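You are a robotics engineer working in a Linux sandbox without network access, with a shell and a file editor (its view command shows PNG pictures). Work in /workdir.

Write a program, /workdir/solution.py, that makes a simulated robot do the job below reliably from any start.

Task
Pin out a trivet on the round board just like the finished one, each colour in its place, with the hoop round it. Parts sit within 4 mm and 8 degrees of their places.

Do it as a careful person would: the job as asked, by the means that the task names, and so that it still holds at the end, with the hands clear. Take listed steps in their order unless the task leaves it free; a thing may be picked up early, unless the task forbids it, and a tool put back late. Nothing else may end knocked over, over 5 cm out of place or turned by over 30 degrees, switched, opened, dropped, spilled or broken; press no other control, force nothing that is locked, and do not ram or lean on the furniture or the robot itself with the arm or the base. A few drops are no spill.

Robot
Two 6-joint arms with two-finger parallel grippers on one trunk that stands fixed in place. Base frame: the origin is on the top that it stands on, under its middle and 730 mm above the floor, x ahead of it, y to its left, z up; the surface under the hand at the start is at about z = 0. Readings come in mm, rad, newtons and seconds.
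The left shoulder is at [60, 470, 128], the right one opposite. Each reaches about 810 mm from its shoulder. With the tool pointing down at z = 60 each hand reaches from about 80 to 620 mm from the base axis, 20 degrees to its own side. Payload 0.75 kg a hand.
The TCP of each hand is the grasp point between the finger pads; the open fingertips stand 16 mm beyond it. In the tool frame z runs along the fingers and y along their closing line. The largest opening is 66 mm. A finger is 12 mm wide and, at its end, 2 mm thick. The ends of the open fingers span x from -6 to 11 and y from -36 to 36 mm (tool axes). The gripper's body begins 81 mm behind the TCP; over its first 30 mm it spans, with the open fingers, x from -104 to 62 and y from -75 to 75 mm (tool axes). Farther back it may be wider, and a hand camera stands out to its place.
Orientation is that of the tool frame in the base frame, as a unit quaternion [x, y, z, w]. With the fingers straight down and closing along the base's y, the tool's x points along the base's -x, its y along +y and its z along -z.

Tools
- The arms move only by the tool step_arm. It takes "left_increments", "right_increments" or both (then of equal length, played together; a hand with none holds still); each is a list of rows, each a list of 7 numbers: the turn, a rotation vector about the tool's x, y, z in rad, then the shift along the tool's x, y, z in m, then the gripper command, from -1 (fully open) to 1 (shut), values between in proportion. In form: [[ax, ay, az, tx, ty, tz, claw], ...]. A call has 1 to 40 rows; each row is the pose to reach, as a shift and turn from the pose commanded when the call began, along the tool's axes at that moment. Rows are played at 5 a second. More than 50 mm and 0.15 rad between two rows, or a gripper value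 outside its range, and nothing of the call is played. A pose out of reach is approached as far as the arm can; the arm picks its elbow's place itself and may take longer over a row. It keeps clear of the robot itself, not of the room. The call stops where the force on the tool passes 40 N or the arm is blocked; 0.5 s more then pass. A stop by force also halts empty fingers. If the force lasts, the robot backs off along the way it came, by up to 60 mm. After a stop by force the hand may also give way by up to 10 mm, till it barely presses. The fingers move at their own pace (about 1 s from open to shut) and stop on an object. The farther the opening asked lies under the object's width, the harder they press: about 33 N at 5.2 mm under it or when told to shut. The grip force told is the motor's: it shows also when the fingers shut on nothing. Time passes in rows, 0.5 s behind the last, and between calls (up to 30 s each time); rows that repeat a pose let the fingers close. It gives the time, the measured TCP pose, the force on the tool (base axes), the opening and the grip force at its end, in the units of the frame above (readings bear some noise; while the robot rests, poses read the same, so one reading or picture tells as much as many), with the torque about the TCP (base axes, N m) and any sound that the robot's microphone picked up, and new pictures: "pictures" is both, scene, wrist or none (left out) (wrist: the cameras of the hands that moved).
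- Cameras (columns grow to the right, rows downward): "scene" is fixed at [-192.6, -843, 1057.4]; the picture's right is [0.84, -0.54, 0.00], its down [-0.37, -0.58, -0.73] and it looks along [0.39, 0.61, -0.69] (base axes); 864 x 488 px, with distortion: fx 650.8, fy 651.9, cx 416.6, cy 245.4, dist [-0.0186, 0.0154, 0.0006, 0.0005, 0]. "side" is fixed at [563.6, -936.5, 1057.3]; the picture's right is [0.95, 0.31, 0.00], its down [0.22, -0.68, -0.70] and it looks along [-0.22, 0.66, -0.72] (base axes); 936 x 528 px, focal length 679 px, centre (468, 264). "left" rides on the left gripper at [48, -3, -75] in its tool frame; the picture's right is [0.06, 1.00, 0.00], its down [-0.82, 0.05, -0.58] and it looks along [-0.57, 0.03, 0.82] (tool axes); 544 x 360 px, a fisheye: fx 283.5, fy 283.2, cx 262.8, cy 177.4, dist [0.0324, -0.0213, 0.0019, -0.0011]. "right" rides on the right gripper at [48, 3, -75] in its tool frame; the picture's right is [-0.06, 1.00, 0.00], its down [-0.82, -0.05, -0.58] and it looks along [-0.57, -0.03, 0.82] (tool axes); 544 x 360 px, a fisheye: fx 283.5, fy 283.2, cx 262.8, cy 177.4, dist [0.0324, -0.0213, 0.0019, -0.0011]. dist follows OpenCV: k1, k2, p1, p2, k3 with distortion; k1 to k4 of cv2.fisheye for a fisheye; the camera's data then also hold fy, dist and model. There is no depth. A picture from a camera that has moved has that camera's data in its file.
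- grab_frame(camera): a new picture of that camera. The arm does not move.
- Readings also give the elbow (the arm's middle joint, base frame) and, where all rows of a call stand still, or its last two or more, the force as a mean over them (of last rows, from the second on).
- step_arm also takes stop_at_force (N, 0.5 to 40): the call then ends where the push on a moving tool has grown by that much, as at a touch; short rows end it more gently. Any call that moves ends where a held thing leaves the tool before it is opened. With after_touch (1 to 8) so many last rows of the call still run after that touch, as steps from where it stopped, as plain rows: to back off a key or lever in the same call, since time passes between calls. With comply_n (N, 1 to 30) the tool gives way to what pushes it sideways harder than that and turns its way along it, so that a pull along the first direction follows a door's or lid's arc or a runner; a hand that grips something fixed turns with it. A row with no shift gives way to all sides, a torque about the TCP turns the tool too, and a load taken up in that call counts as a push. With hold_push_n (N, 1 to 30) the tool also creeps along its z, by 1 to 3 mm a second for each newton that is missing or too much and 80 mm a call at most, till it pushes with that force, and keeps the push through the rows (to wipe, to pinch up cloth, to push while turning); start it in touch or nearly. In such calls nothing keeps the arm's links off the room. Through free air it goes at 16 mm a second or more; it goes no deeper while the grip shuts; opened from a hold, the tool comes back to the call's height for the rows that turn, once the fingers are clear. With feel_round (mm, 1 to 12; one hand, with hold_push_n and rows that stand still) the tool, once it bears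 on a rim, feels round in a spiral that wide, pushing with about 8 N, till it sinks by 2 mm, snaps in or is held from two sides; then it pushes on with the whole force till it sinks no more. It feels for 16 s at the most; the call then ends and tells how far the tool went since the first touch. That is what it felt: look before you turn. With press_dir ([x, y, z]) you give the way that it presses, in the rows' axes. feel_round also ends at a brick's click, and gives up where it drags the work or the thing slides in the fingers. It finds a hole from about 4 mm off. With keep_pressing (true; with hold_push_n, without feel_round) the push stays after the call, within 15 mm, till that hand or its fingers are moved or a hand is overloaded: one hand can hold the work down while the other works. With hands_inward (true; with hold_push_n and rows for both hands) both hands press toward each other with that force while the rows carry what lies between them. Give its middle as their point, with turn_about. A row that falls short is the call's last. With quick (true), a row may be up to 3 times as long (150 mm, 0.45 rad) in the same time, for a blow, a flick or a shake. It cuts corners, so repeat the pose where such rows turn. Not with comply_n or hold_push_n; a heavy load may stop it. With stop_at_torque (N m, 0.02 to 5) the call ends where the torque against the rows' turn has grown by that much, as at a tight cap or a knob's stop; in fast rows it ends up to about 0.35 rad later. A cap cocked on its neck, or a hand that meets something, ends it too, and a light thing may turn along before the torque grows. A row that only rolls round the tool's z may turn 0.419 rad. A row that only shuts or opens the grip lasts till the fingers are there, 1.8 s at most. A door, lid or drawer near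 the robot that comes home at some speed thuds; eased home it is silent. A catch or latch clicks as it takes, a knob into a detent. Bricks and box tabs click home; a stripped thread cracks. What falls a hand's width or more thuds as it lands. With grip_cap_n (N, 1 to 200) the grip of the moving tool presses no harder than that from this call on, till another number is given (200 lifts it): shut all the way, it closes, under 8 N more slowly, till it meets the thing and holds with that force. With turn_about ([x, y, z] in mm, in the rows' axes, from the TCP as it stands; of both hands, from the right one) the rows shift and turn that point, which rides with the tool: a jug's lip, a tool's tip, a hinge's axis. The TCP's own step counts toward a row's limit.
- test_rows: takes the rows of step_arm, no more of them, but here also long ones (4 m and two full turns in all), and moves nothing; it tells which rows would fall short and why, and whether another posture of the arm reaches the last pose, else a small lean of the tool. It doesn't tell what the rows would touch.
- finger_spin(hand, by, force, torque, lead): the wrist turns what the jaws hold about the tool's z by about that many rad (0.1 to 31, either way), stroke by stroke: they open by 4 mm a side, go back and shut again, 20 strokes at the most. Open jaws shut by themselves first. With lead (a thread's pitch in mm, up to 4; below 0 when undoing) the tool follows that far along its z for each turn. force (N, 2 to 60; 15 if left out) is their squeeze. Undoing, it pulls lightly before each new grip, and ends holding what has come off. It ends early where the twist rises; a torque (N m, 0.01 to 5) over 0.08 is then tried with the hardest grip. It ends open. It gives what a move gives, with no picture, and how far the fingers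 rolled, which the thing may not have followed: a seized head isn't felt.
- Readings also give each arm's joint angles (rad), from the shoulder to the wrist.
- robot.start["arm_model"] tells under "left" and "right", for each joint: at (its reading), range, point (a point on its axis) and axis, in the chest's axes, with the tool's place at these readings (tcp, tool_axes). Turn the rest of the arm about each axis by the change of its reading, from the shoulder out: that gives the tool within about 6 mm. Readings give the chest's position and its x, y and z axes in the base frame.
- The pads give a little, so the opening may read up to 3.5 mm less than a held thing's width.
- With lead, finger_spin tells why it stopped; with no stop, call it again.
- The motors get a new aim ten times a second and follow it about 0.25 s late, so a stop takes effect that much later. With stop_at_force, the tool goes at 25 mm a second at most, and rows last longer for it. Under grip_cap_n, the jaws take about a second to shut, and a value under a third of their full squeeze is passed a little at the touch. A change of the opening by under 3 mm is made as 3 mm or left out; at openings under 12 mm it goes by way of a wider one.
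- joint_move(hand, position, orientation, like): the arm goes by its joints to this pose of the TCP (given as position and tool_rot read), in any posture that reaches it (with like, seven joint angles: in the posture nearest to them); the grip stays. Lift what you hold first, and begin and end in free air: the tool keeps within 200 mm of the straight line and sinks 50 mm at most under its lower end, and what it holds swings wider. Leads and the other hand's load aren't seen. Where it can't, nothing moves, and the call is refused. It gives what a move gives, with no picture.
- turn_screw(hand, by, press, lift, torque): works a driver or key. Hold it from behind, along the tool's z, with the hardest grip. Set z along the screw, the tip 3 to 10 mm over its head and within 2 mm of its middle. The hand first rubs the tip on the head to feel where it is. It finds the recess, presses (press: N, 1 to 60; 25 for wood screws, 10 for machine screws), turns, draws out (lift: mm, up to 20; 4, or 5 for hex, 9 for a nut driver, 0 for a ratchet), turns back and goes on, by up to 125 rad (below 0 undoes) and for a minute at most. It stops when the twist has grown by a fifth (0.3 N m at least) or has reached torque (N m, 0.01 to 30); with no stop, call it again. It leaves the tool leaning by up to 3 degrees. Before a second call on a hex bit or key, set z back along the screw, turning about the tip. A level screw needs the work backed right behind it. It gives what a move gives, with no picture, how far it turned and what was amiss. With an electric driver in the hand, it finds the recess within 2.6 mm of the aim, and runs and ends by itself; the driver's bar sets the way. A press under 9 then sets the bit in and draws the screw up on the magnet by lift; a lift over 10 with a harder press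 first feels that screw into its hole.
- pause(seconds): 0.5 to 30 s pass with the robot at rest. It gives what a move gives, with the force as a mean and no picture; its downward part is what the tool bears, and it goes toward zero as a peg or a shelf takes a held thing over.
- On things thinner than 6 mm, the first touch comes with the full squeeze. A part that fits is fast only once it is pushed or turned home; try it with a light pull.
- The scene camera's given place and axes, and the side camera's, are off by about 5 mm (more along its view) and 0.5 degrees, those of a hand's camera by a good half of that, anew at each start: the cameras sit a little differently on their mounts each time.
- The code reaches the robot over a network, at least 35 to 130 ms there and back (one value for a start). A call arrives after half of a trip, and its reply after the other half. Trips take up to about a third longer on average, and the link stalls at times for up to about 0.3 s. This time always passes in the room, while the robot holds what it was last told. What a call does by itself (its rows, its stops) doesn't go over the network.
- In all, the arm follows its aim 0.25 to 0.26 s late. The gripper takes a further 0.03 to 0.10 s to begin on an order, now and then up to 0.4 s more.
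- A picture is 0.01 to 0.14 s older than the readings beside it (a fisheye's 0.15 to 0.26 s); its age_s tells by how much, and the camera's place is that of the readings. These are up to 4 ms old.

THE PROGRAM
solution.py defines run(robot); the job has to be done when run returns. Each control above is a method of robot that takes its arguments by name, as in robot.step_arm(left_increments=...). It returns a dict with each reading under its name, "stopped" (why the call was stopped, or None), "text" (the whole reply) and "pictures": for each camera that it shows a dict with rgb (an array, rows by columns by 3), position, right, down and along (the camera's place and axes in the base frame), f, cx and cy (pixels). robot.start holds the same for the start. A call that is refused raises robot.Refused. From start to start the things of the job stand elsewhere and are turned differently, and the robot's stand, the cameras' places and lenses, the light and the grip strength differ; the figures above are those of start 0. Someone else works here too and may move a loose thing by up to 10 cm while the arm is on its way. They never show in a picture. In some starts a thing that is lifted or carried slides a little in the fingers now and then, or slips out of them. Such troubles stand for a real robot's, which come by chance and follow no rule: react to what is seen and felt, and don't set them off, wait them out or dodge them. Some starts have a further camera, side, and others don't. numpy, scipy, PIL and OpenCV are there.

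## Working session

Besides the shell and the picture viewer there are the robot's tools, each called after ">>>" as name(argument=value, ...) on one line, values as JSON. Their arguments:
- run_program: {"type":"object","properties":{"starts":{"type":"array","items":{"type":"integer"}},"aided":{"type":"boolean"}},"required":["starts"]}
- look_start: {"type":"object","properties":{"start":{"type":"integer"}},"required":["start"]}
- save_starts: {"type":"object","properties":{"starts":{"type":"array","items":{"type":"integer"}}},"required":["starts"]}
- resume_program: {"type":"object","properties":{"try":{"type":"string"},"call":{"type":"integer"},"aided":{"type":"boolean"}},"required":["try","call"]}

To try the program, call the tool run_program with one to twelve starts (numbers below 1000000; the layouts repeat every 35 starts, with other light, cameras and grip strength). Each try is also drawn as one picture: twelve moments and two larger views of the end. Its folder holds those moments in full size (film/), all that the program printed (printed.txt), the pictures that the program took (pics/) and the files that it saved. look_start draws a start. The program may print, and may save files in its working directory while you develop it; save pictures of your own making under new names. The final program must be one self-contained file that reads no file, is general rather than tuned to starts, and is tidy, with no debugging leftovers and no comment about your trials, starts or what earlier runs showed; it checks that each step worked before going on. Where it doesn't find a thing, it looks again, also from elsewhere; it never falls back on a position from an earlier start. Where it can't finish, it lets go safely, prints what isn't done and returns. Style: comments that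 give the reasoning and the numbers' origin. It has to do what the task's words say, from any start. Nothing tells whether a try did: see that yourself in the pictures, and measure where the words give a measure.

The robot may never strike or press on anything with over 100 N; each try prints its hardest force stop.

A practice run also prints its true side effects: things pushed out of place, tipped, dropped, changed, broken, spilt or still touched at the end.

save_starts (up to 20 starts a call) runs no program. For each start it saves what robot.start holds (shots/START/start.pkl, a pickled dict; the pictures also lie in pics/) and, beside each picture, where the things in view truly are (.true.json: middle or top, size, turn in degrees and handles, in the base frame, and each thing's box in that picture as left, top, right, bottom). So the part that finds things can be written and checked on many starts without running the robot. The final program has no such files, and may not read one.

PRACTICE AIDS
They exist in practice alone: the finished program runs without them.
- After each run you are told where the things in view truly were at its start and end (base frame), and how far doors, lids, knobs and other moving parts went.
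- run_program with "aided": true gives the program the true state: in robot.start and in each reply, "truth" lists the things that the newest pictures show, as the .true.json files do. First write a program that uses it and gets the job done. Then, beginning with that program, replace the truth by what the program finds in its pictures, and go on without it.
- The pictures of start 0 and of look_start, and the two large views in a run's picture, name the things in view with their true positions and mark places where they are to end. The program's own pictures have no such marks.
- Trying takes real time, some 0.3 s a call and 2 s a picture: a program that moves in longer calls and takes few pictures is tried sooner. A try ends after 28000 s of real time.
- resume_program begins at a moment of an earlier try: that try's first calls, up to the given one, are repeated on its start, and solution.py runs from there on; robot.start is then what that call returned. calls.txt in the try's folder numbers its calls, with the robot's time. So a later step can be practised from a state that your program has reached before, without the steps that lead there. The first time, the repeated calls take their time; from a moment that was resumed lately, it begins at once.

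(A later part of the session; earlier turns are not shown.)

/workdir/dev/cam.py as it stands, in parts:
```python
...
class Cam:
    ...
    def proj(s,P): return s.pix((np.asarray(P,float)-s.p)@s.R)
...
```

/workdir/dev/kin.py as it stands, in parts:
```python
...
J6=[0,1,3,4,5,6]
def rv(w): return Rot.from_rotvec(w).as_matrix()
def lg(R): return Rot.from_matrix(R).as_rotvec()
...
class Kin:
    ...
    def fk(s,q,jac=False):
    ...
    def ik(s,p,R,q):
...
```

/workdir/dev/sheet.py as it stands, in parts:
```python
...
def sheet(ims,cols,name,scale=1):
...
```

View /workdir/dev/b.png

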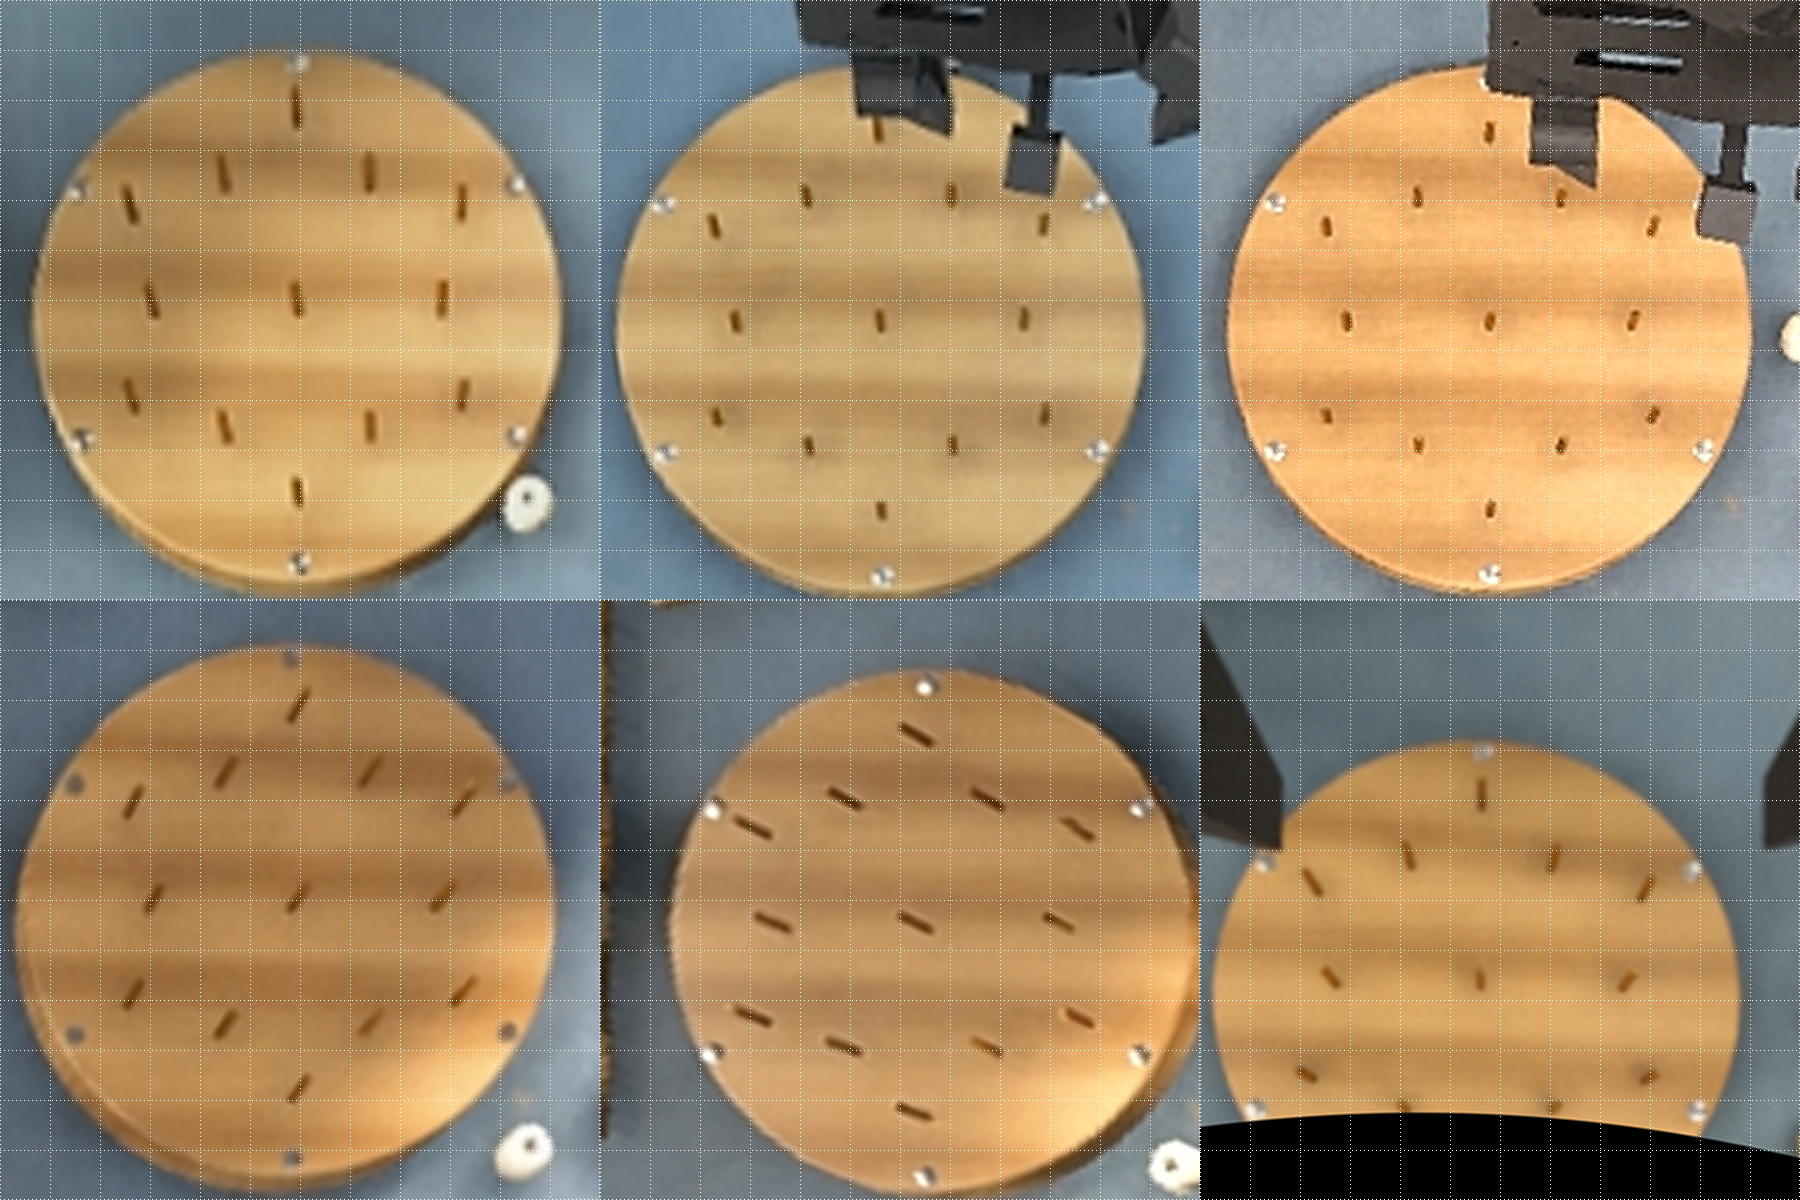

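```bash
cd /workdir; cat > dev/board.py <<'E'
import numpy as np, cv2
from cam import *; from kin import *
from scipy.ndimage import map_coordinates
from scipy.optimize import least_squares
G=dict(R=106.,H=20.,r1=58.,r2=76.5,hp=16.,rp=1.6,rs=100.,cone=2.5)
def pins(G):
    a=np.radians(np.arange(6)*60)
    return np.r_[[[0,0]],G['r1']*np.c_[np.cos(a+np.pi/6),np.sin(a+np.pi/6)],G['r2']*np.c_[np.cos(a),np.sin(a)]]
def samp(img,uv):
    uv=np.asarray(uv,np.float32)
    sh=uv.shape[:-1]; u=uv.reshape(-1,sh[-1],2)
    o=cv2.remap(img,u[...,0],u[...,1],cv2.INTER_LINEAR,borderMode=cv2.BORDER_CONSTANT,borderValue=np.nan)
    return o.reshape(sh+img.shape[2:])
def rim3d(c,G,a):
    n=np.c_[np.cos(a),np.sin(a)]
    side=n@c.p[:2]>G['R']
    return np.c_[n*G['R'],np.where(side,-G['H'],0)],side
def rim(c,G,w):
    a=np.radians(np.arange(0,360,2.))
    P,side=rim3d(c,G,a); P2,_=rim3d(c,G,a+1e-3); P2[:,2]=P[:,2]
    uv=c.proj(P); t=c.proj(P2)-uv; t/=np.linalg.norm(t,axis=1)[:,None]; n=np.c_[t[:,1],-t[:,0]]
    out=c.proj(P*[1.01,1.01,1])-uv; n*=np.sign((n*out).sum(1))[:,None]
    s=np.arange(-w-3,w+3.01,.5)
    f=cv2.GaussianBlur(c.rgb.astype(np.float32),(0,0),0.7)
    pr=np.mean([samp(f,uv[:,None]+n[:,None]*s[:,None]+k*t[:,None]) for k in(-1.5,0,1.5)],0)
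    ch=(pr[...,0]-pr[...,2])/(pr.sum(-1)+30)
    d=pr[...,0]-pr[...,2]
    g=d[:,:-4]-d[:,4:]; g=np.nan_to_num(g)[:,4:-4]
    k=np.clip(g.argmax(1),1,g.shape[1]-2); i=np.arange(len(a))
    den=g[i,k-1]-2*g[i,k]+g[i,k+1]
    off=s[k+6]+0.5*np.clip(0.5*(g[i,k-1]-g[i,k+1])/np.minimum(den,-1e-6),-1,1)
    ok=(ch[i,k]>0.12)&(ch[i,k+12]<-0.02)&(pr[i,k+12].sum(-1)>180)
    return a[ok],side[ok],(uv+n*off[:,None])[ok],n[ok]
def pin_sil(c,xy,G):
    a=np.radians(np.arange(0,360,30)); u=np.c_[np.cos(a),np.sin(a)]
    P=np.concatenate([np.c_[xy+u*r,np.full(12,z)] for r,z in((G['rp'],0),(G['rp'],G['hp']-G['cone']),(G['rp']*.4,G['hp']))])
    return c.proj(P)
def render(pts,x0,y0,w,h,blur=0.9):
    m=np.zeros((h*4,w*4),np.uint8)
    hull=cv2.convexHull(((pts-[x0,y0]+.5)*4-.5).astype(np.float32))
    cv2.fillConvexPoly(m,np.round(hull*16).astype(np.int32),255,cv2.LINE_8,4)
    return cv2.GaussianBlur(cv2.resize(m.astype(np.float32)/255,(w,h),interpolation=cv2.INTER_AREA),(0,0),blur)
def pinmeas(c,G,w):
    f=c.rgb.astype(np.float32); ch=-np.log(f[...,2]+15)+0.5*np.log(f[...,0]+15)
    out=[]
    for j,xy in enumerate(pins(G)):
        pts=pin_sil(c,xy,G); lo=np.floor(pts.min(0)-3).astype(int); hi=np.ceil(pts.max(0)+4).astype(int)
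        if (lo-w<0).any() or hi[0]+w>f.shape[1] or hi[1]+w>f.shape[0]: continue
        T=render(pts,*lo,*(hi-lo))
        r=cv2.matchTemplate(ch[lo[1]-w:hi[1]+w,lo[0]-w:hi[0]+w],T,cv2.TM_CCOEFF_NORMED)
        y,x=np.unravel_index(r.argmax(),r.shape)
        if not(0<x<2*w and 0<y<2*w) or r[y,x]<0.75: continue
        q=r[y-1:y+2,x-1:x+2]; g=np.array([q[1,2]-q[1,0],q[2,1]-q[0,1]])/2
        hxy=(q[2,2]+q[0,0]-q[0,2]-q[2,0])/4
        Hs=np.array([[q[1,2]+q[1,0]-2*q[1,1],hxy],[hxy,q[2,1]+q[0,1]-2*q[1,1]]])
        d=np.clip(-np.linalg.solve(Hs,g),-1,1)+[x-w,y-w]
        out.append((j,c.proj([*xy,G['hp']/2])+d,r[y,x]))
    return out
def resid(c,G,M):
    a,side,uv,n,pm=M
    P=np.c_[G['R']*np.cos(a),G['R']*np.sin(a),np.where(side,-G['H'],0)]
    r=[((c.proj(P)-uv)*n).sum(1)*np.where(side,0.15,0.5)]
    X=pins(G)
    for j,u,_ in pm: r.append(c.proj([*X[j],G['hp']/2])-u)
    return np.concatenate(r)
def fit(c,G,ws=(30,20,10,5,3,3),prior=0.02):
    p0,R0=c.p.copy(),c.R.copy(); x=np.zeros(6)
    def st(x): c.p=p0+x[:3]; c.R=rv(x[3:]/100)@R0
    for w in ws:
        st(x); M=(*rim(c,G,w),pinmeas(c,G,w+2) if w<=10 else [])
        def fn(x):
            st(x); return np.r_[resid(c,G,M),x*(prior if w<=10 else 0.15)]
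        x=least_squares(fn,x,loss='soft_l1',f_scale=0.5).x
    st(x); return M
def draw(c,G,M,k=2):
    im=cv2.resize(c.rgb,None,fx=k,fy=k,interpolation=cv2.INTER_CUBIC)
    def dot(u,col):
        u=(u+.5)*k-.5
        if np.isfinite(u).all() and np.abs(u).max()<5000: cv2.circle(im,(int(round(u[0])),int(round(u[1]))),1,col,-1)
    for u in M[2]: dot(u,(0,255,0))
    for xy in pins(G):
        dot(c.proj([*xy,0]),(0,0,255)); dot(c.proj([*xy,G['hp']]),(255,0,0))
    for j,u,_ in M[4]: dot(u,(255,255,255))
    for a in np.radians(np.arange(6)*60): dot(c.proj([G['rs']*np.cos(a),G['rs']*np.sin(a),0]),(255,0,0))
    return im
E
cat > dev/an2.py <<'E'
import sys,pickle; sys.path.insert(0,'dev')
from board import *; from sheet import sheet
np.set_printoptions(precision=2,suppress=True,linewidth=200)
L=pickle.load(open('runs/004_start0/log.pkl','rb'))
B=np.array([280,45,20.]); V=[]
for i,(tag,kw,r) in enumerate(L):
    if i in(0,32,33,34,35,36,37): continue
    h=kw['h']; c=Cam(r['pictures'][h]); c.p=c.p-B; p0,R0=c.p.copy(),c.R.copy()
    M=fit(c,G); V.append((i,c,M,p0,R0))
    print(i,h,len(M[0]),len(M[4]),'rms',np.sqrt(np.mean(resid(c,G,M)**2)).round(2),'dp',c.p-p0,'dR',np.degrees(lg(c.R@R0.T)),np.round([m[2] for m in M[4]],2))
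sheet([draw(c,G,M,1.6) for i,c,M,_,_ in V if i in(3,6,28,39)],2,'dev/a.png')
pickle.dump(V,open('dev/V.pkl','wb'))
E
time python3 dev/an2.py
```

```text
1 right 95 8 rms 0.09 dp [-7.69  7.04 -8.99] dR [-2.68 -6.15  0.25] [0.95 0.97 0.97 0.95 0.97 0.97 0.97 0.97]
2 right 109 10 rms 0.12 dp [-6.51  6.86 -5.31] dR [-2.23 -6.6   0.21] [0.96 0.96 0.97 0.96 0.96 0.96 0.97 0.96 0.97 0.95]
3 right 98 12 rms 0.28 dp [-8.23 11.63 -8.28] dR [-2.58 -7.09  2.35] [0.97 0.94 0.95 0.98 0.97 0.96 0.94 0.93 0.93 0.96 0.97 0.94]
4 right 97 10 rms 0.33 dp [-6.7  10.57 -7.96] dR [-2.54 -7.07  3.29] [0.95 0.94 0.96 0.95 0.95 0.96 0.93 0.94 0.95 0.91]
5 right 80 6 rms 0.42 dp [-6.84 10.41 -6.57] dR [-2.92 -6.86  3.21] [0.95 0.93 0.93 0.95 0.94 0.93]
6 right 80 6 rms 0.47 dp [-6.59 10.66 -6.5 ] dR [-2.85 -6.82  3.37] [0.95 0.92 0.93 0.93 0.94 0.94]
7 right 79 6 rms 0.47 dp [-6.54 10.84 -6.68] dR [-2.84 -6.83  3.38] [0.94 0.92 0.93 0.93 0.94 0.94]
8 right 82 6 rms 0.5 dp [-6.85 11.14 -6.69] dR [-2.88 -6.82  3.38] [0.95 0.92 0.93 0.93 0.94 0.93]
9 right 79 6 rms 0.48 dp [-6.53 11.05 -6.66] dR [-2.87 -6.8   3.3 ] [0.95 0.92 0.92 0.93 0.93 0.94]
10 right 77 6 rms 0.51 dp [-7.09 11.05 -6.  ] dR [-2.89 -6.79  3.26] [0.94 0.92 0.93 0.93 0.94 0.94]
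11 right 80 6 rms 0.49 dp [-6.48 11.06 -6.65] dR [-2.9  -6.78  3.3 ] [0.94 0.93 0.93 0.92 0.94 0.94]
12 right 76 6 rms 0.53 dp [-6.51 11.09 -6.63] dR [-2.9  -6.76  3.27] [0.95 0.92 0.93 0.93 0.94 0.94]
13 right 78 6 rms 0.52 dp [-6.63 10.97 -6.96] dR [-2.9  -6.77  3.25] [0.95 0.92 0.93 0.92 0.94 0.94]
14 right 80 6 rms 0.53 dp [-6.46 10.73 -6.73] dR [-2.82 -6.76  3.47] [0.94 0.92 0.92 0.92 0.93 0.93]
15 right 81 6 rms 0.52 dp [-6.38 11.   -6.83] dR [-2.85 -6.79  3.36] [0.94 0.91 0.92 0.92 0.93 0.93]
16 right 81 6 rms 0.45 dp [-6.27 11.03 -6.9 ] dR [-2.86 -6.81  3.23] [0.94 0.91 0.92 0.93 0.94 0.94]
17 right 81 6 rms 0.48 dp [-6.68 11.05 -6.79] dR [-2.88 -6.82  3.33] [0.94 0.92 0.93 0.92 0.94 0.94]
18 right 82 6 rms 0.47 dp [-6.47 10.6  -6.7 ] dR [-2.82 -6.8   3.51] [0.93 0.92 0.93 0.93 0.94 0.94]
19 right 81 7 rms 0.59 dp [-6.11 10.3  -7.17] dR [-2.87 -6.76  3.61] [0.92 0.92 0.91 0.92 0.93 0.94 0.91]
20 right 78 6 rms 0.5 dp [-6.39 10.42 -7.13] dR [-2.84 -6.79  3.67] [0.92 0.92 0.91 0.91 0.93 0.94]
21 right 80 7 rms 0.62 dp [-6.48 10.56 -7.31] dR [-2.77 -6.79  3.52] [0.93 0.92 0.91 0.92 0.93 0.93 0.91]
22 right 80 7 rms 0.66 dp [-6.45 10.6  -7.14] dR [-2.91 -6.72  3.47] [0.94 0.91 0.92 0.92 0.94 0.93 0.91]
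23 right 80 6 rms 0.51 dp [-6.61 10.59 -7.02] dR [-2.85 -6.82  3.57] [0.93 0.91 0.91 0.93 0.93 0.94]
24 right 62 4 rms 0.51 dp [-6.39 10.49 -7.03] dR [-2.84 -6.75  3.64] [0.91 0.91 0.93 0.94]
25 right 46 5 rms 0.56 dp [-5.99 10.63 -6.87] dR [-2.81 -6.59  3.61] [0.92 0.92 0.92 0.8  0.96]
26 right 78 6 rms 0.54 dp [-6.45 10.44 -7.11] dR [-2.84 -6.8   3.57] [0.93 0.92 0.91 0.92 0.93 0.94]
27 right 79 9 rms 0.55 dp [-5.11 12.46 -6.25] dR [-2.44 -6.47  2.77] [0.95 0.93 0.91 0.94 0.94 0.93 0.92 0.84 0.93]
28 right 68 9 rms 0.47 dp [-5.08 14.53 -0.22] dR [-1.85 -5.98  2.67] [0.96 0.95 0.95 0.95 0.96 0.95 0.94 0.94 0.93]
29 right 74 8 rms 0.48 dp [-8.8  11.44 -7.2 ] dR [-3.5  -6.53  3.13] [0.95 0.93 0.94 0.92 0.92 0.93 0.93 0.93]
30 right 77 9 rms 0.4 dp [-10.21  13.27  -3.99] dR [-3.67 -5.82  3.17] [0.95 0.95 0.96 0.93 0.95 0.94 0.94 0.92 0.93]
31 right 98 8 rms 0.17 dp [-8.97 12.44 -7.63] dR [-2.51 -6.87  1.14] [0.98 0.97 0.97 0.95 0.95 0.97 0.95 0.95]
38 left 37 13 rms 0.21 dp [-4.39  2.98  2.21] dR [-2.94  1.18  0.57] [0.96 0.95 0.96 0.98 0.97 0.96 0.95 0.94 0.96 0.96 0.98 0.95 0.94]
39 left 34 7 rms 0.33 dp [-2.24  2.86  3.16] dR [-3.34  0.62  0.92] [0.96 0.93 0.93 0.93 0.93 0.94 0.93]
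40 left 18 9 rms 0.63 dp [-4.    1.16  0.62] dR [-3.28  0.93  1.38] [0.93 0.93 0.93 0.93 0.93 0.92 0.93 0.94 0.93]
41 left 6 9 rms 0.37 dp [-4.58  3.73 -1.13] dR [-3.7   1.56  1.26] [0.93 0.94 0.94 0.91 0.92 0.93 0.93 0.94 0.91]
42 left 32 10 rms 0.34 dp [-0.71  3.93  4.  ] dR [-3.05  0.78  0.94] [0.95 0.92 0.94 0.94 0.93 0.95 0.93 0.93 0.93 0.94]
43 left 33 10 rms 0.12 dp [-2.2   3.63  4.04] dR [-3.32  1.35 -0.02] [0.95 0.96 0.96 0.96 0.97 0.97 0.97 0.96 0.96 0.97]
real	0m4.692s
user	0m4.107s
sys	0m0.570s
```

View /workdir/dev/a.png

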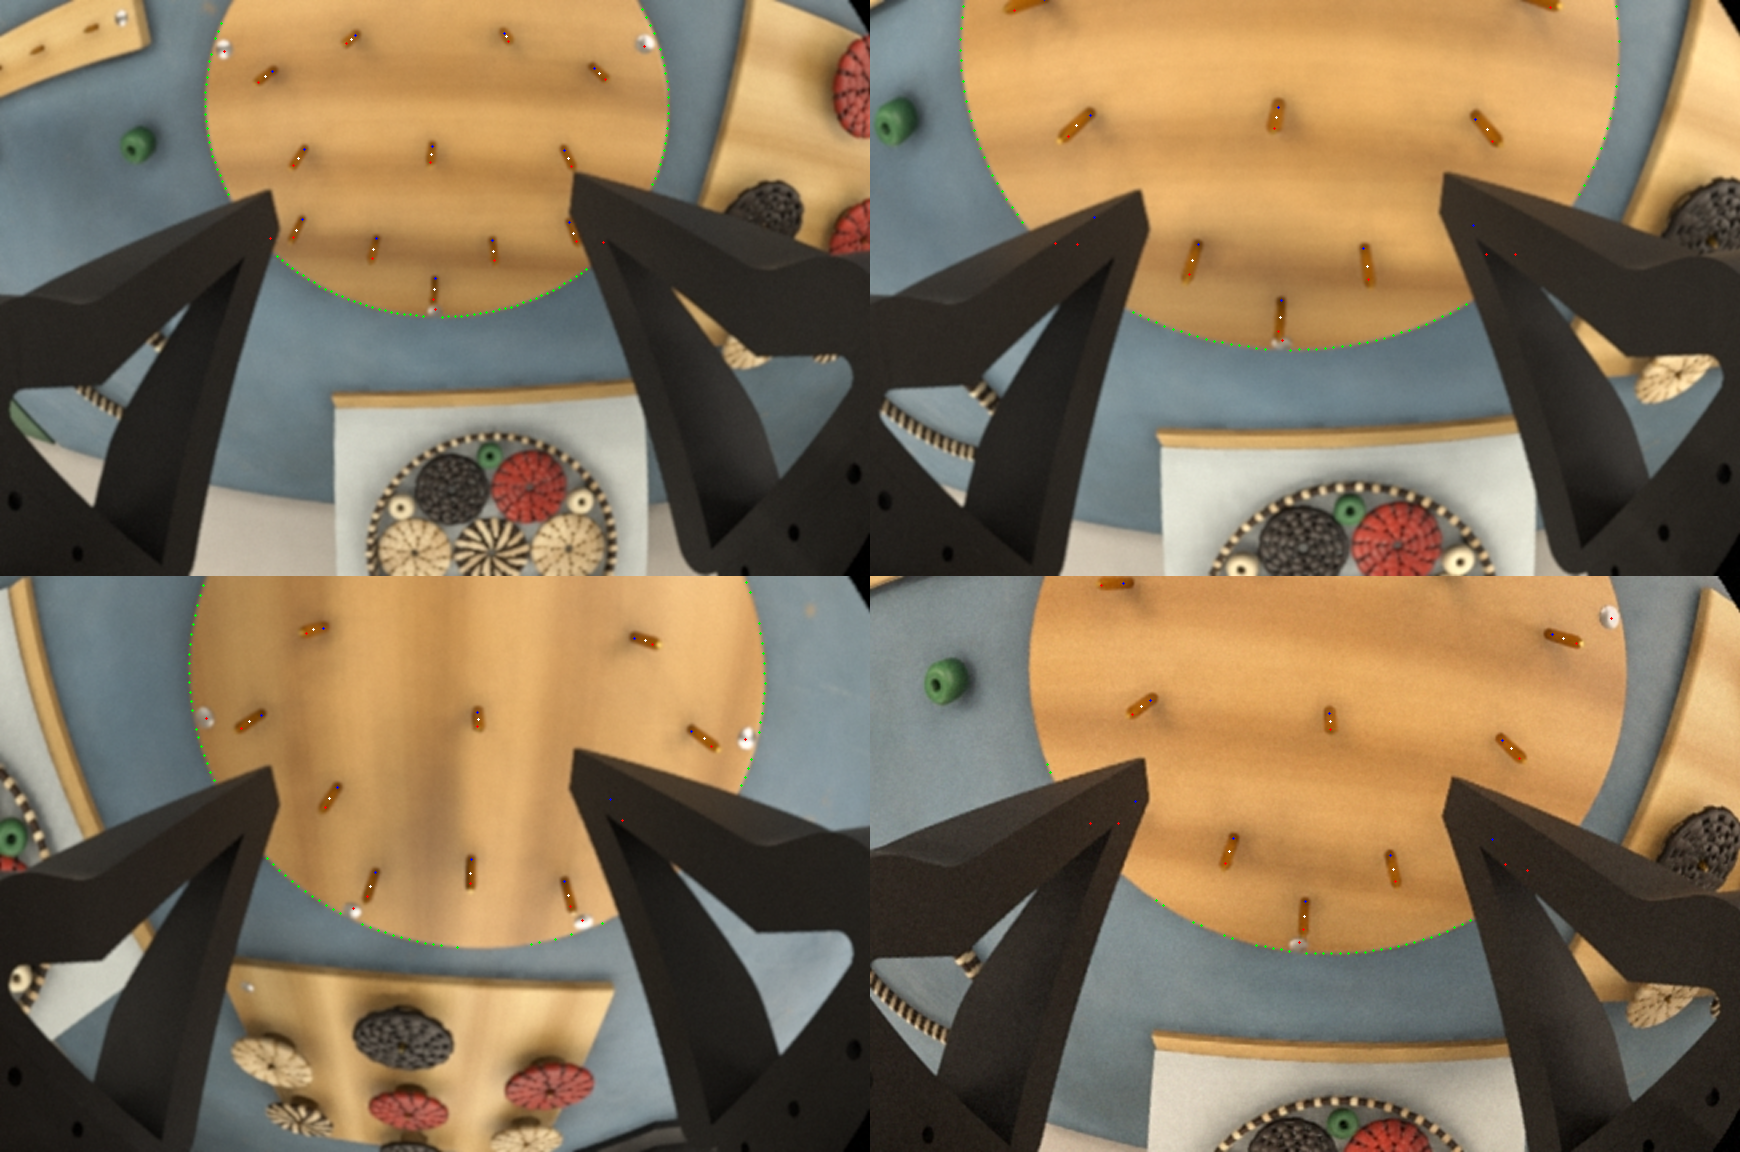

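```bash
cd /workdir; sed -i 's/ok=(ch\[i,k\]>0.12)&(ch\[i,k+12\]<-0.02)/ok=(ch[i,k]>0.12)\&(ch[i,k+12]<ch[i,k]-0.17)/' dev/board.py; cat > dev/an3.py <<'E'
import sys,pickle; sys.path.insert(0,'dev')
from board import *; from sheet import sheet
np.set_printoptions(precision=2,suppress=True,linewidth=200)
V=[v for v in pickle.load(open('dev/V.pkl','rb')) if v[0] in (1,2,3,4,5,6,19,27,28,29,30,31,38,39,40,41,42,43)]
for hp,rp,cone in [(17,1.6,2.5),(18,1.6,2.5),(19,1.6,2.5),(20,1.6,2.5),(21,1.6,2.5),(19,1.5,2.5),(19,1.75,2.5),(19,2,2.5),(19,1.75,1.5),(20,1.75,3.5)]:
    g=dict(G,hp=hp,rp=rp,cone=cone)
    sc=[m[2] for v in V for m in pinmeas(v[1],g,6)]
    print(hp,rp,cone,len(sc),np.median(sc).round(4))
g=dict(G,hp=20,rp=1.75)
for it in range(3):
    Ms=[fit(v[1],g,ws=(6,3)) for v in V]
    P0=[(v[1].p.copy(),v[1].R.copy()) for v in V]
    keys=['R','r2','hp']
    def fn(x):
        gg=dict(g,**dict(zip(keys,x[:3]))); r=[]
        for k,v in enumerate(V):
            y=x[3+6*k:9+6*k]; v[1].p=P0[k][0]+y[:3]; v[1].R=rv(y[3:]/100)@P0[k][1]
            r.append(resid(v[1],gg,Ms[k]))
        return np.concatenate(r)
    s=least_squares(fn,np.r_[[g[k] for k in keys],np.zeros(6*len(V))],loss='soft_l1',f_scale=0.3)
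    fn(s.x); g.update(zip(keys,s.x[:3])); print(g,np.sqrt(np.mean(s.fun**2)))
E
time python3 dev/an3.py
```

```text
17 1.6 2.5 158 0.9584
18 1.6 2.5 158 0.9687
19 1.6 2.5 158 0.9726
20 1.6 2.5 158 0.9702
21 1.6 2.5 157 0.9611
19 1.5 2.5 158 0.9724
19 1.75 2.5 158 0.9676
19 2 2.5 157 0.9456
19 1.75 1.5 158 0.9643
20 1.75 3.5 158 0.9645
{'R': np.float64(107.16771803823721), 'H': 20.0, 'r1': 58.0, 'r2': np.float64(76.31985979779782), 'hp': np.float64(23.197635922247), 'rp': 1.75, 'rs': 100.0, 'cone': 2.5} 0.09658261636520905
{'R': np.float64(107.23926112934463), 'H': 20.0, 'r1': 58.0, 'r2': np.float64(76.26828635223195), 'hp': np.float64(23.27420479806573), 'rp': 1.75, 'rs': 100.0, 'cone': 2.5} 0.150976837632678
{'R': np.float64(107.24972568334107), 'H': 20.0, 'r1': 58.0, 'r2': np.float64(76.2684996873976), 'hp': np.float64(23.277377723791563), 'rp': 1.75, 'rs': 100.0, 'cone': 2.5} 0.153148507444103
real	0m8.043s
user	0m9.097s
sys	0m0.281s
```

```bash
cd /workdir; cat > dev/explib2.py <<'E'
import numpy as np, pickle, time, os
DOWN=np.diag([-1.,1,-1])
def ori(yaw=0,tilt=0,roll=0):
    return Rot.from_euler('ZYX',[yaw,-tilt,roll],degrees=True).as_matrix()@DOWN
class Ex:
    def __init__(s,robot):
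        s.r=robot; s.last=robot.start; s.log=[('start',{},robot.start)]; s.claw={'left':-1,'right':-1}
        s.K={h:Kin(robot.start,h) for h in s.claw}
        s.cmd={h:s.pose(h) for h in s.claw}
    def pose(s,h):
        return np.array(s.last[h+'_position']),Rot.from_quat(s.last[h+'_tool_rot']).as_matrix()
    def q(s,h): return np.array(s.last[h+'_joint angles'])[J6]
    def qc(s,h): return s.K[h].ik(*s.cmd[h],s.q(h))
    def play(s,h,poses,tag='',claw=None,**kw):
        if claw is not None: s.claw[h]=claw
        p0,R0=s.cmd[h]
        rows=[[*map(float,lg(R0.T@R)),*map(float,R0.T@(p-p0)/1000),float(s.claw[h])] for p,R in poses]
        t=time.time()
        s.last=s.r.step_arm(**{h+'_increments':rows},**kw)
        s.cmd[h]=poses[-1]
        s.log.append((tag,dict(h=h,rows=rows,qc=s.qc(h),cmd=s.cmd[h],**kw),s.last))
        p,R=s.pose(h)
        ex=[k for k in s.last if 'reach' in k]
        print(f"{len(s.log)-1} {tag} {h} t={s.last['time_s']} p={p} qc-q={np.round((s.qc(h)-s.q(h))*1000,1)} F={s.last[h+'_contact_force']} w={s.last[h+'_width']} gf={s.last[h+'_gripper_force']} stop={s.last['stopped']} {ex} wall={time.time()-t:.1f}")
        return s.last
    def go(s,h,p,R=None,step=30,hold=1,tag='',**kw):
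        p0,R0=s.cmd[h]; p=np.array(p,float)
        if R is None: R=R0
        w=lg(R0.T@R)
        n=int(max(1,np.ceil(np.linalg.norm(p-p0)/step),np.ceil(np.linalg.norm(w)/0.12)))
        P=[(p0+(p-p0)*k/n,R0@rv(w*k/n)) for k in range(1,n+1)]
        return s.play(h,P+P[-1:]*hold,tag=tag or f'go{np.round(p,1).tolist()}',**kw)
    def dq(s,h,d,hold=0,tag='',**kw):
        P=[s.K[h].fk(s.qc(h)+np.array(d))]
        return s.play(h,P+P*hold,tag=tag,**kw)
    def save(s,name='log.pkl'):
        pickle.dump(s.log,open(name,'wb'))
E
cat > dev/exp2.py <<'E'
def run(robot):
    e=Ex(robot)
    W=dict(pictures='wrist')
    rng=np.random.default_rng(1)
    try:
        e.go('right',[330,-330,200],ori(30),pictures='both')
        h='left'
        e.go(h,[280,60,110],ori(-60,15),**W)
        for j in range(6):
            for sg,n in((1,6),(-1,10),(1,8)):
                for k in range(n):
                    d=np.zeros(6); d[j]=sg*0.004
                    e.dq(h,d,tag=f'j{j}',**(W if k in(0,n-1,n//2) else {}))
        for t in (1,3,10):
            e.last=robot.pause(seconds=t); print('pause',t,e.last[h+'_position'],e.last[h+'_joint angles'],e.last[h+'_contact_force'])
        for h,sg in (('left',-1),('right',1)):
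            for k in range(24):
                yaw=sg*60+rng.uniform(-70,70); tilt=rng.uniform(0,30); roll=rng.uniform(-12,12)
                R=ori(yaw,tilt,roll); d=rng.uniform(70,170)
                view=R@np.array([-0.45,0,0.89])
                p=np.array([280+rng.uniform(-30,30),45+rng.uniform(-30,30),20])-view*d
                p[2]=max(p[2],85)
                w=p-R[:,2]*200
                if np.linalg.norm(w-[60,-sg*470,128])>590: continue
                e.go(h,p,R,tag='cal',**W)
            e.go(h,[330,-sg*330,200],ori(sg*30),pictures='both')
    finally:
        e.save()
E
cat dev/kin.py dev/explib2.py dev/exp2.py > solution.py
```

```text
(no output)
```

>>> run_program(starts=[0,7], aided=true)

```text
start 0: the program ran to its end; ended at 266 s after 197 calls; force stops 0; side effects: none; picture: runs/005_start0/film.png
truly, at the start (base frame, mm): striped rosette middle [398.0, 344.0, 25.0], turned 90.0 degrees; cream rosette middle [222.0, 344.0, 25.0], turned 90.0 degrees; red rosette middle [222.0, 256.0, 25.0], turned 90.0 degrees; black rosette middle [310.0, 388.0, 25.0], turned 90.0 degrees; cream rosette middle [398.0, 256.0, 25.0], turned 99.0 degrees; red rosette middle [310.0, 300.0, 25.0], turned 90.0 degrees; black rosette middle [310.0, 212.0, 25.0], turned 90.0 degrees; green bead middle [132.0, -230.0, 8.0], turned -6.0 degrees; cream bead middle [144.0, -56.0, 8.0], turned -158.0 degrees; green bead middle [274.0, -117.0, 8.0], turned 129.0 degrees; cream bead middle [14.0, -81.0, 8.0], turned -123.0 degrees; green bead middle [256.0, -270.0, 8.0], turned 85.0 degrees; cream bead middle [91.0, -231.0, 8.0], turned 117.0 degrees; striped border hoop middle [481.0, -249.0, 8.0], turned -158.0 degrees; finished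 trivet middle [568.0, 86.0, 114.0], turned -84.0 degrees
truly, at the end (base frame, mm): striped rosette middle [398.0, 344.0, 25.0], turned 90.0 degrees; cream rosette middle [222.0, 344.0, 25.0], turned 90.0 degrees; red rosette middle [222.0, 256.0, 25.0], turned 90.0 degrees; black rosette middle [310.0, 388.0, 25.0], turned 90.0 degrees; cream rosette middle [398.0, 256.0, 25.0], turned 99.0 degrees; red rosette middle [310.0, 300.0, 25.0], turned 90.0 degrees; black rosette middle [310.0, 212.0, 25.0], turned 90.0 degrees; green bead middle [132.0, -230.0, 8.0], turned -6.0 degrees; cream bead middle [144.0, -56.0, 8.0], turned -158.0 degrees; green bead middle [274.0, -117.0, 8.0], turned 129.0 degrees; cream bead middle [14.0, -81.0, 8.0], turned -123.0 degrees; green bead middle [256.0, -270.0, 8.0], turned 85.0 degrees; cream bead middle [91.0, -231.0, 8.0], turned 117.0 degrees; striped border hoop middle [481.0, -249.0, 8.0], turned -158.0 degrees; finished trivet middle [568.0, 86.0, 114.0], turned -84.0 degrees; narrow openwork band middle [340.0, -720.0, 15.0], turned -90.0 degrees
5.   2.4 -8.5] F=[-2.9, -10.8, -2.5] w=66.0 gf=0.1 stop=None [] wall=1.8
178 cal right t=219.5 p=[241.7 -68.9 138.1] qc-q=[-3.2 -9.4  0.8  1.9  6.5 -2.2] F=[3.7, 9.0, -1.2] w=66.0 gf=0.1 stop=None [] wall=2.5
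179 cal right t=222.1 p=[193.3   0.8  94.6] qc-q=[ -1.5  12.8 -14.    5.9   9.3  -5.4] F=[-1.4, -11.1, -0.5] w=66.0 gf=0.0 stop=None [] wall=2.6
180 cal right t=224.1 p=[238.5  39.5 113.3] qc-q=[ 0.1  8.5 -6.8  1.4  0.6  2.5] F=[-4.3, -15.3, -3.4] w=66.0 gf=0.0 stop=None [] wall=2.0
181 cal right t=228.1 p=[326.7 -39.3  87.9] qc-q=[  2.   11.1 -11.2  -3.3   7.4   1.5] F=[-5.4, -6.0, -0.2] w=66.0 gf=0.0 stop=None [] wall=3.5
182 cal right t=232.3 p=[159.8  46.8 104.2] qc-q=[ -3.    7.9 -10.4   5.1   2.4  -7.7] F=[0.4, -14.0, -1.8] w=66.0 gf=0.1 stop=None [] wall=3.3
183 cal right t=233.9 p=[193.2  69.3 129.4] qc-q=[ 1.3  7.1 -5.7  8.2  3.3 -5.4] F=[-3.5, -17.7, -3.1] w=66.0 gf=0.0 stop=None [] wall=1.7
184 cal right t=235.5 p=[170.7  23.9 114.4] qc-q=[ -1.1 -23.8   9.8   4.5  -1.8  -4.3] F=[2.3, 17.7, -0.5] w=66.0 gf=0.1 stop=None [] wall=1.9
185 cal right t=239.7 p=[379.9 -78.7 119.1] qc-q=[ 3.   6.2 -6.8 -4.4  0.3 -1.8] F=[-9.8, -9.2, -2.0] w=66.0 gf=0.1 stop=None [] wall=3.3
186 cal right t=244.1 p=[185.   40.4 123.1] qc-q=[ -1.5   9.4 -10.3   5.6   4.5   4. ] F=[-2.5, -18.4, -4.1] w=66.0 gf=0.1 stop=None [] wall=3.7
187 cal right t=245.9 p=[235.7 -27.2 130.2] qc-q=[  0.7 -13.1   2.3   3.6  -1.1  -5.7] F=[6.1, 14.4, 1.0] w=66.0 gf=0.0 stop=None [] wall=1.9
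188 cal right t=247.7 p=[190.1 -32.   87.2] qc-q=[  0.1 -14.1   3.3   1.8  -0.3   0.6] F=[1.5, 12.5, -2.2] w=66.0 gf=0.1 stop=None [] wall=1.9
189 cal right t=249.5 p=[173.  -18.1 145.2] qc-q=[-5.2 11.1 -7.8  8.  -0.2  2. ] F=[-2.0, -11.2, -2.8] w=66.0 gf=0.0 stop=None [] wall=1.9
190 cal right t=252.9 p=[291.1 -49.9 165.9] qc-q=[ -3.4  12.2 -10.8   3.4   3.5  -3.9] F=[-5.7, -10.9, -3.5] w=66.0 gf=0.1 stop=None [] wall=2.9
191 cal right t=256.7 p=[178.   13.3 145.4] qc-q=[-0.9  8.7 -8.7  5.1  3.3  5.1] F=[-1.6, -13.9, -3.8] w=66.0 gf=0.0 stop=None [] wall=3.3
192 cal right t=260.9 p=[295.2 -36.9  88.1] qc-q=[-1.9 12.1 -7.7  4.7 -1.4 -2.7] F=[-6.1, -8.7, -0.9] w=66.0 gf=0.1 stop=None [] wall=3.4
193 cal right t=263.1 p=[249.8 -30.1 113.9] qc-q=[  0.1 -15.4  -8.3  -1.4   4.3   2. ] F=[1.8, 2.7, -6.4] w=66.0 gf=0.0 stop=None [] wall=2.1
194 go[330.0, -330.0, 200.0] right t=266.1 p=[ 328.1 -330.8  193.6] qc-q=[  5.4  -3.  -19.2  -9.1  10.6   6.1] F=[1.5, 1.6, -6.1] w=66.0 gf=0.1 stop=None [] wall=3.2

start 7: the program ran to its end; ended at 272 s after 197 calls; force stops 0; side effects: none; picture: runs/005_start7/film.png
truly, at the start (base frame, mm): striped rosette middle [398.0, 344.0, 25.0], turned 90.0 degrees; cream rosette middle [222.0, 344.0, 25.0], turned 90.0 degrees; red rosette middle [222.0, 256.0, 25.0], turned 90.0 degrees; black rosette middle [310.0, 388.0, 25.0], turned 90.0 degrees; cream rosette middle [398.0, 256.0, 25.0], turned 90.0 degrees; red rosette middle [310.0, 300.0, 25.0], turned 90.0 degrees; black rosette middle [310.0, 212.0, 25.0], turned 90.0 degrees; green bead middle [385.0, -397.0, 8.0], turned 101.0 degrees; cream bead middle [186.0, -57.0, 8.0], turned 173.0 degrees; green bead middle [91.0, 105.0, 8.0], turned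 -107.0 degrees; cream bead middle [261.0, -279.0, 8.0], turned -65.0 degrees; green bead middle [123.0, -166.0, 8.0], turned -120.0 degrees; cream bead middle [138.0, -97.0, 8.0], turned -93.0 degrees; striped border hoop middle [427.0, -243.0, 8.0], turned 111.0 degrees; narrow openwork band middle [340.0, -720.0, 15.0], turned -90.0 degrees; black lantern band middle [165.0, -715.0, 15.0], turned -90.0 degrees
truly, at the end (base frame, mm): striped rosette middle [398.0, 344.0, 25.0], turned 90.0 degrees; cream rosette middle [222.0, 344.0, 25.0], turned 90.0 degrees; red rosette middle [222.0, 256.0, 25.0], turned 90.0 degrees; black rosette middle [310.0, 388.0, 25.0], turned 90.0 degrees; cream rosette middle [398.0, 256.0, 25.0], turned 90.0 degrees; red rosette middle [310.0, 300.0, 25.0], turned 90.0 degrees; black rosette middle [310.0, 212.0, 25.0], turned 90.0 degrees; green bead middle [385.0, -397.0, 8.0], turned 101.0 degrees; cream bead middle [186.0, -57.0, 8.0], turned 173.0 degrees; green bead middle [91.0, 105.0, 8.0], turned -107.0 degrees; cream bead middle [261.0, -279.0, 8.0], turned -65.0 degrees; green bead middle [123.0, -166.0, 8.0], turned -120.0 degrees; cream bead middle [138.0, -97.0, 8.0], turned -93.0 degrees; striped border hoop middle [427.0, -243.0, 8.0], turned 111.0 degrees; finished trivet middle [537.0, 71.0, 114.0], turned -75.0 degrees; narrow openwork band middle [340.0, -720.0, 15.0], turned -90.0 degrees
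 -1.6] w=66.0 gf=0.2 stop=None [] wall=2.1
178 cal right t=224.2 p=[243.1 -71.  131.5] qc-q=[ -5.2 -21.   -3.7  19.    4.8  -9.3] F=[3.7, 9.0, -1.7] w=66.0 gf=0.0 stop=None [] wall=2.4
179 cal right t=226.9 p=[194.9  -1.5  86.7] qc-q=[ -1.6  -6.2 -12.1  13.   -2.5  -3.7] F=[-0.5, -11.3, -0.9] w=66.0 gf=0.0 stop=None [] wall=2.5
180 cal right t=228.9 p=[239.9  38.1 104.4] qc-q=[-2.  -7.6 -9.6 17.4  0.6  4.4] F=[-5.6, -16.2, -2.9] w=66.0 gf=0.0 stop=None [] wall=2.1
181 cal right t=232.9 p=[326.7 -41.3  81.6] qc-q=[ -0.9   3.4 -11.7  17.7   5.8  -7.4] F=[-7.7, -9.6, -0.8] w=66.0 gf=0.1 stop=None [] wall=3.5
182 cal right t=237.2 p=[161.5  45.2  95. ] qc-q=[ -1.   -6.4 -19.   10.1   7.4  -2.8] F=[0.9, -15.6, -0.9] w=66.0 gf=0.1 stop=None [] wall=3.5
183 cal right t=239.0 p=[193.2  67.2 119.8] qc-q=[ -2.8  -3.2 -17.1  20.2   5.1  -5.6] F=[-3.6, -18.8, -3.9] w=66.0 gf=0.1 stop=None [] wall=1.9
184 cal right t=240.6 p=[172.5  21.1 106.1] qc-q=[  0.8 -32.9  -3.9   7.4   2.3  -6.5] F=[2.0, 19.4, 0.2] w=66.0 gf=0.0 stop=None [] wall=1.9
185 cal right t=244.9 p=[380.9 -80.7 113.6] qc-q=[  0.1   1.6 -13.3  12.6   7.7  -5.6] F=[-11.1, -9.1, -2.5] w=66.0 gf=0.2 stop=None [] wall=3.4
186 cal right t=249.3 p=[185.5  38.9 113.9] qc-q=[ -3.5  -2.9 -23.8  14.6  10.5  -1.1] F=[-2.4, -19.3, -4.1] w=66.0 gf=0.1 stop=None [] wall=3.7
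187 cal right t=251.1 p=[236.5 -28.3 123.4] qc-q=[ -4.4 -29.    4.3  19.7  -8.  -13. ] F=[5.8, 15.0, 0.7] w=66.0 gf=0.1 stop=None [] wall=1.9
188 cal right t=252.9 p=[191.2 -34.5  80.3] qc-q=[  0.1 -26.   -5.9  11.9  -1.1  -9.7] F=[1.9, 12.9, -1.2] w=66.0 gf=0.0 stop=None [] wall=1.9
189 cal right t=254.8 p=[174.7 -19.6 135.8] qc-q=[ -7.3  -2.9 -18.7  19.    6.9  -5.2] F=[-2.2, -12.4, -2.8] w=66.0 gf=0.1 stop=None [] wall=1.9
190 cal right t=258.2 p=[292.6 -50.6 159.3] qc-q=[ -4.3   0.6 -15.4  17.5   4.9  -8. ] F=[-4.4, -10.8, -3.1] w=66.0 gf=0.1 stop=None [] wall=2.9
191 cal right t=262.0 p=[178.8  12.4 135.5] qc-q=[ -2.9 -10.4  -8.5  16.1  -1.7  -4. ] F=[-2.1, -13.1, -3.3] w=66.0 gf=0.1 stop=None [] wall=3.3
192 cal right t=266.3 p=[297.1 -39.   81. ] qc-q=[ -2.8  -1.6  -6.2  27.6  -1.  -14.6] F=[-6.7, -9.7, -0.5] w=66.0 gf=0.1 stop=None [] wall=3.5
193 cal right t=268.5 p=[251.6 -32.9 106.1] qc-q=[  0.1 -27.1 -13.7  14.7   4.7  -4.3] F=[0.9, 0.4, -6.9] w=66.0 gf=0.0 stop=None [] wall=2.2
194 go[330.0, -330.0, 200.0] right t=271.5 p=[ 329.5 -330.5  194.3] qc-q=[-6.7 -9.7 -8.4 10.   1.7 -4.2] F=[1.2, 0.8, -5.9] w=66.0 gf=0.1 stop=None [] wall=3.3
```

```bash
cd /workdir; cat > dev/an4.py <<'E'
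import sys,pickle; sys.path.insert(0,'dev')
from board import *
import matplotlib
E
python3 -c "import matplotlib; print(matplotlib.__version__)"; grep pause runs/005_start0/printed.txt; cat > dev/an4.py <<'E'
import sys,pickle; sys.path.insert(0,'dev')
from board import *
np.set_printoptions(precision=0,suppress=True,linewidth=220)
for st in (0,7):
    L=pickle.load(open(f'runs/005_start{st}/log.pkl','rb'))
    h='left'; K=Kin(L[0][2],h)
    for j in range(6):
        I=[i for i,l in enumerate(L) if l[0]==f'j{j}']; I=[I[0]-1]+I
        Q=np.array([L[i][2][h+'_joint angles'] for i in I])[:,J6]*1000
        QC=np.array([L[i][1]['qc'] for i in I])*1000
        print(st,j,'q   ',(Q[:,j]-Q[0,j]).astype(int).tolist(),'others range',np.ptp(Q,axis=0))
        print(st,j,'qc-q',np.round(QC[:,j]-Q[:,j]).astype(int).tolist())
E
python3 dev/an4.py
```

```text
pause 1 [267.0, 63.7, 94.2] [1.101, 0.267, 0.0, 1.686, -0.003, 0.983, 0.061] [1.1, -2.4, 0.7]
pause 3 [267.0, 63.8, 94.1] [1.101, 0.267, 0.0, 1.686, -0.003, 0.983, 0.061] [1.6, -1.6, 0.8]
pause 10 [267.1, 63.6, 94.3] [1.101, 0.267, 0.0, 1.686, -0.005, 0.983, 0.061] [-0.9, 0.0, -0.1]
0 0 q    [0, 5, 9, 14, 18, 23, 23, 23, 21, 16, 11, 11, 5, 2, -3, -7, -12, -12, -9, -3, 0, 5, 9, 14, 16] others range [35.  7. 12.  6.  3. 13.]
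0 0 qc-q [0, -1, -1, -2, -2, -3, 1, -3, -5, -4, -3, -7, -5, -6, -5, -5, -4, 0, 1, -1, 0, -1, -1, -2, 0]
0 1 q    [0, 0, 1, 8, 10, 12, 22, 22, 22, 22, 22, 22, 21, 19, 14, 8, 0, 0, 0, 0, 0, 0, 0, 3, 8] others range [ 2. 22.  3.  7. 11.  9.]
0 1 qc-q [-2, 2, 5, 2, 4, 6, 0, -4, -8, -12, -16, -20, -23, -25, -24, -22, -18, -14, -10, -6, -2, 2, 6, 7, 6]
0 2 q    [0, 0, 7, 11, 11, 18, 23, 25, 23, 21, 14, 14, 11, 4, 2, 0, -10, -10, -10, -5, -5, 0, 2, 9, 11] others range [ 3.  6. 35. 10.  8. 16.]
0 2 qc-q [-3, 1, -2, -2, 2, -1, -2, -8, -10, -12, -9, -13, -14, -11, -13, -15, -9, -5, -1, -2, 2, 1, 3, 0, 2]
0 3 q    [0, 7, 7, 7, 18, 18, 25, 26, 18, 16, 11, 11, 11, 2, -7, -7, -14, -12, -12, -1, 0, 0, 11, 11, 18] others range [ 0.  1.  5. 40.  6.  7.]
0 3 qc-q [12, 9, 13, 17, 10, 14, 11, 6, 10, 8, 9, 5, 1, 6, 11, 7, 10, 12, 16, 9, 12, 16, 9, 13, 10]
0 4 q    [0, 0, 3, 7, 16, 19, 21, 21, 21, 17, 10, 10, -4, -4, -4, -5, -12, -12, -9, -9, -7, -4, -2, 7, 9] others range [ 1.  2.  2.  7. 33. 13.]
0 4 qc-q [-2, 2, 3, 3, -2, -1, 1, -3, -7, -7, -4, -8, 2, -2, -6, -9, -6, -2, -1, 3, 5, 6, 8, 3, 5]
0 5 q    [0, 0, 7, 7, 10, 14, 14, 14, 14, 14, 8, 8, 3, -2, -2, -7, -14, -14, -14, -4, -4, 8, 8, 7, 17] others range [ 1.  0.  4.  7. 10. 31.]
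0 5 qc-q [-5, -1, -4, 0, 1, 1, 5, 1, -3, -7, -5, -9, -8, -7, -11, -10, -7, -3, 1, -5, -1, -9, -5, 0, -6]
7 0 q    [0, 0, 5, 11, 16, 19, 25, 25, 19, 16, 9, 9, 4, -2, -2, -9, -12, -12, -9, -5, -2, 4, 5, 11, 16] others range [37.  3.  3.  4. 12.  9.]
7 0 qc-q [0, 4, 3, 1, 0, 1, -1, -5, -3, -4, -1, -5, -4, -2, -6, -3, -4, 0, 1, 1, 2, 0, 3, 1, 0]
7 1 q    [0, 0, 2, 2, 12, 14, 14, 14, 16, 16, 16, 16, 16, 14, 12, 9, 4, 4, 4, 2, 2, 2, 2, 7, 9] others range [ 0. 16.  1.  6.  9. 11.]
7 1 qc-q [-5, -1, 1, 5, -1, 1, 5, 1, -5, -9, -13, -17, -21, -23, -25, -26, -25, -21, -17, -11, -7, -3, 1, 0, 2]
7 2 q    [0, 4, 9, 12, 18, 19, 23, 23, 23, 19, 19, 9, 0, 0, 0, -7, -8, -8, -8, -7, 0, 2, 4, 12, 12] others range [ 0.  7. 31.  7. 13.  3.]
7 2 qc-q [-3, -3, -4, -3, -5, -2, -2, -6, -10, -10, -14, -8, -3, -7, -11, -8, -11, -7, -3, 0, -3, -1, 1, -3, 1]
7 3 q    [0, 0, 2, 11, 11, 19, 21, 21, 21, 11, 11, 11, 2, -3, -3, -3, -12, -12, -12, -3, -3, -3, 5, 5, 16] others range [ 2.  0.  6. 33.  4.  9.]
7 3 qc-q [10, 14, 16, 11, 15, 11, 13, 9, 5, 11, 7, 3, 8, 9, 5, 1, 6, 10, 14, 9, 13, 17, 13, 17, 10]
7 4 q    [0, 0, 3, 3, 5, 12, 14, 14, 17, 8, 10, 1, 1, 1, -7, -7, -18, -18, -16, -7, -7, -4, -2, 5, 7] others range [ 2.  2.  2.  3. 35.  4.]
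7 4 qc-q [-3, 1, 2, 6, 8, 5, 7, 3, -4, 1, -5, 0, -4, -8, -4, -8, -1, 3, 5, 0, 4, 5, 7, 4, 6]
7 5 q    [0, 9, 9, 9, 19, 23, 23, 23, 23, 19, 19, 14, 11, 7, 4, -2, -5, -5, -5, -5, 7, 7, 7, 16, 16] others range [ 2.  0.  0.  7.  8. 28.]
7 5 qc-q [-1, -6, -2, 2, -4, -4, 0, -4, -8, -8, -12, -11, -12, -12, -13, -11, -12, -8, -4, 0, -8, -4, 0, -5, -1]Traceback (most recent call last):
  File "<string>", line 1, in <module>
    import matplotlib; print(matplotlib.__version__)
    ^^^^^^^^^^^^^^^^^
ModuleNotFoundError: No module named 'matplotlib'
```

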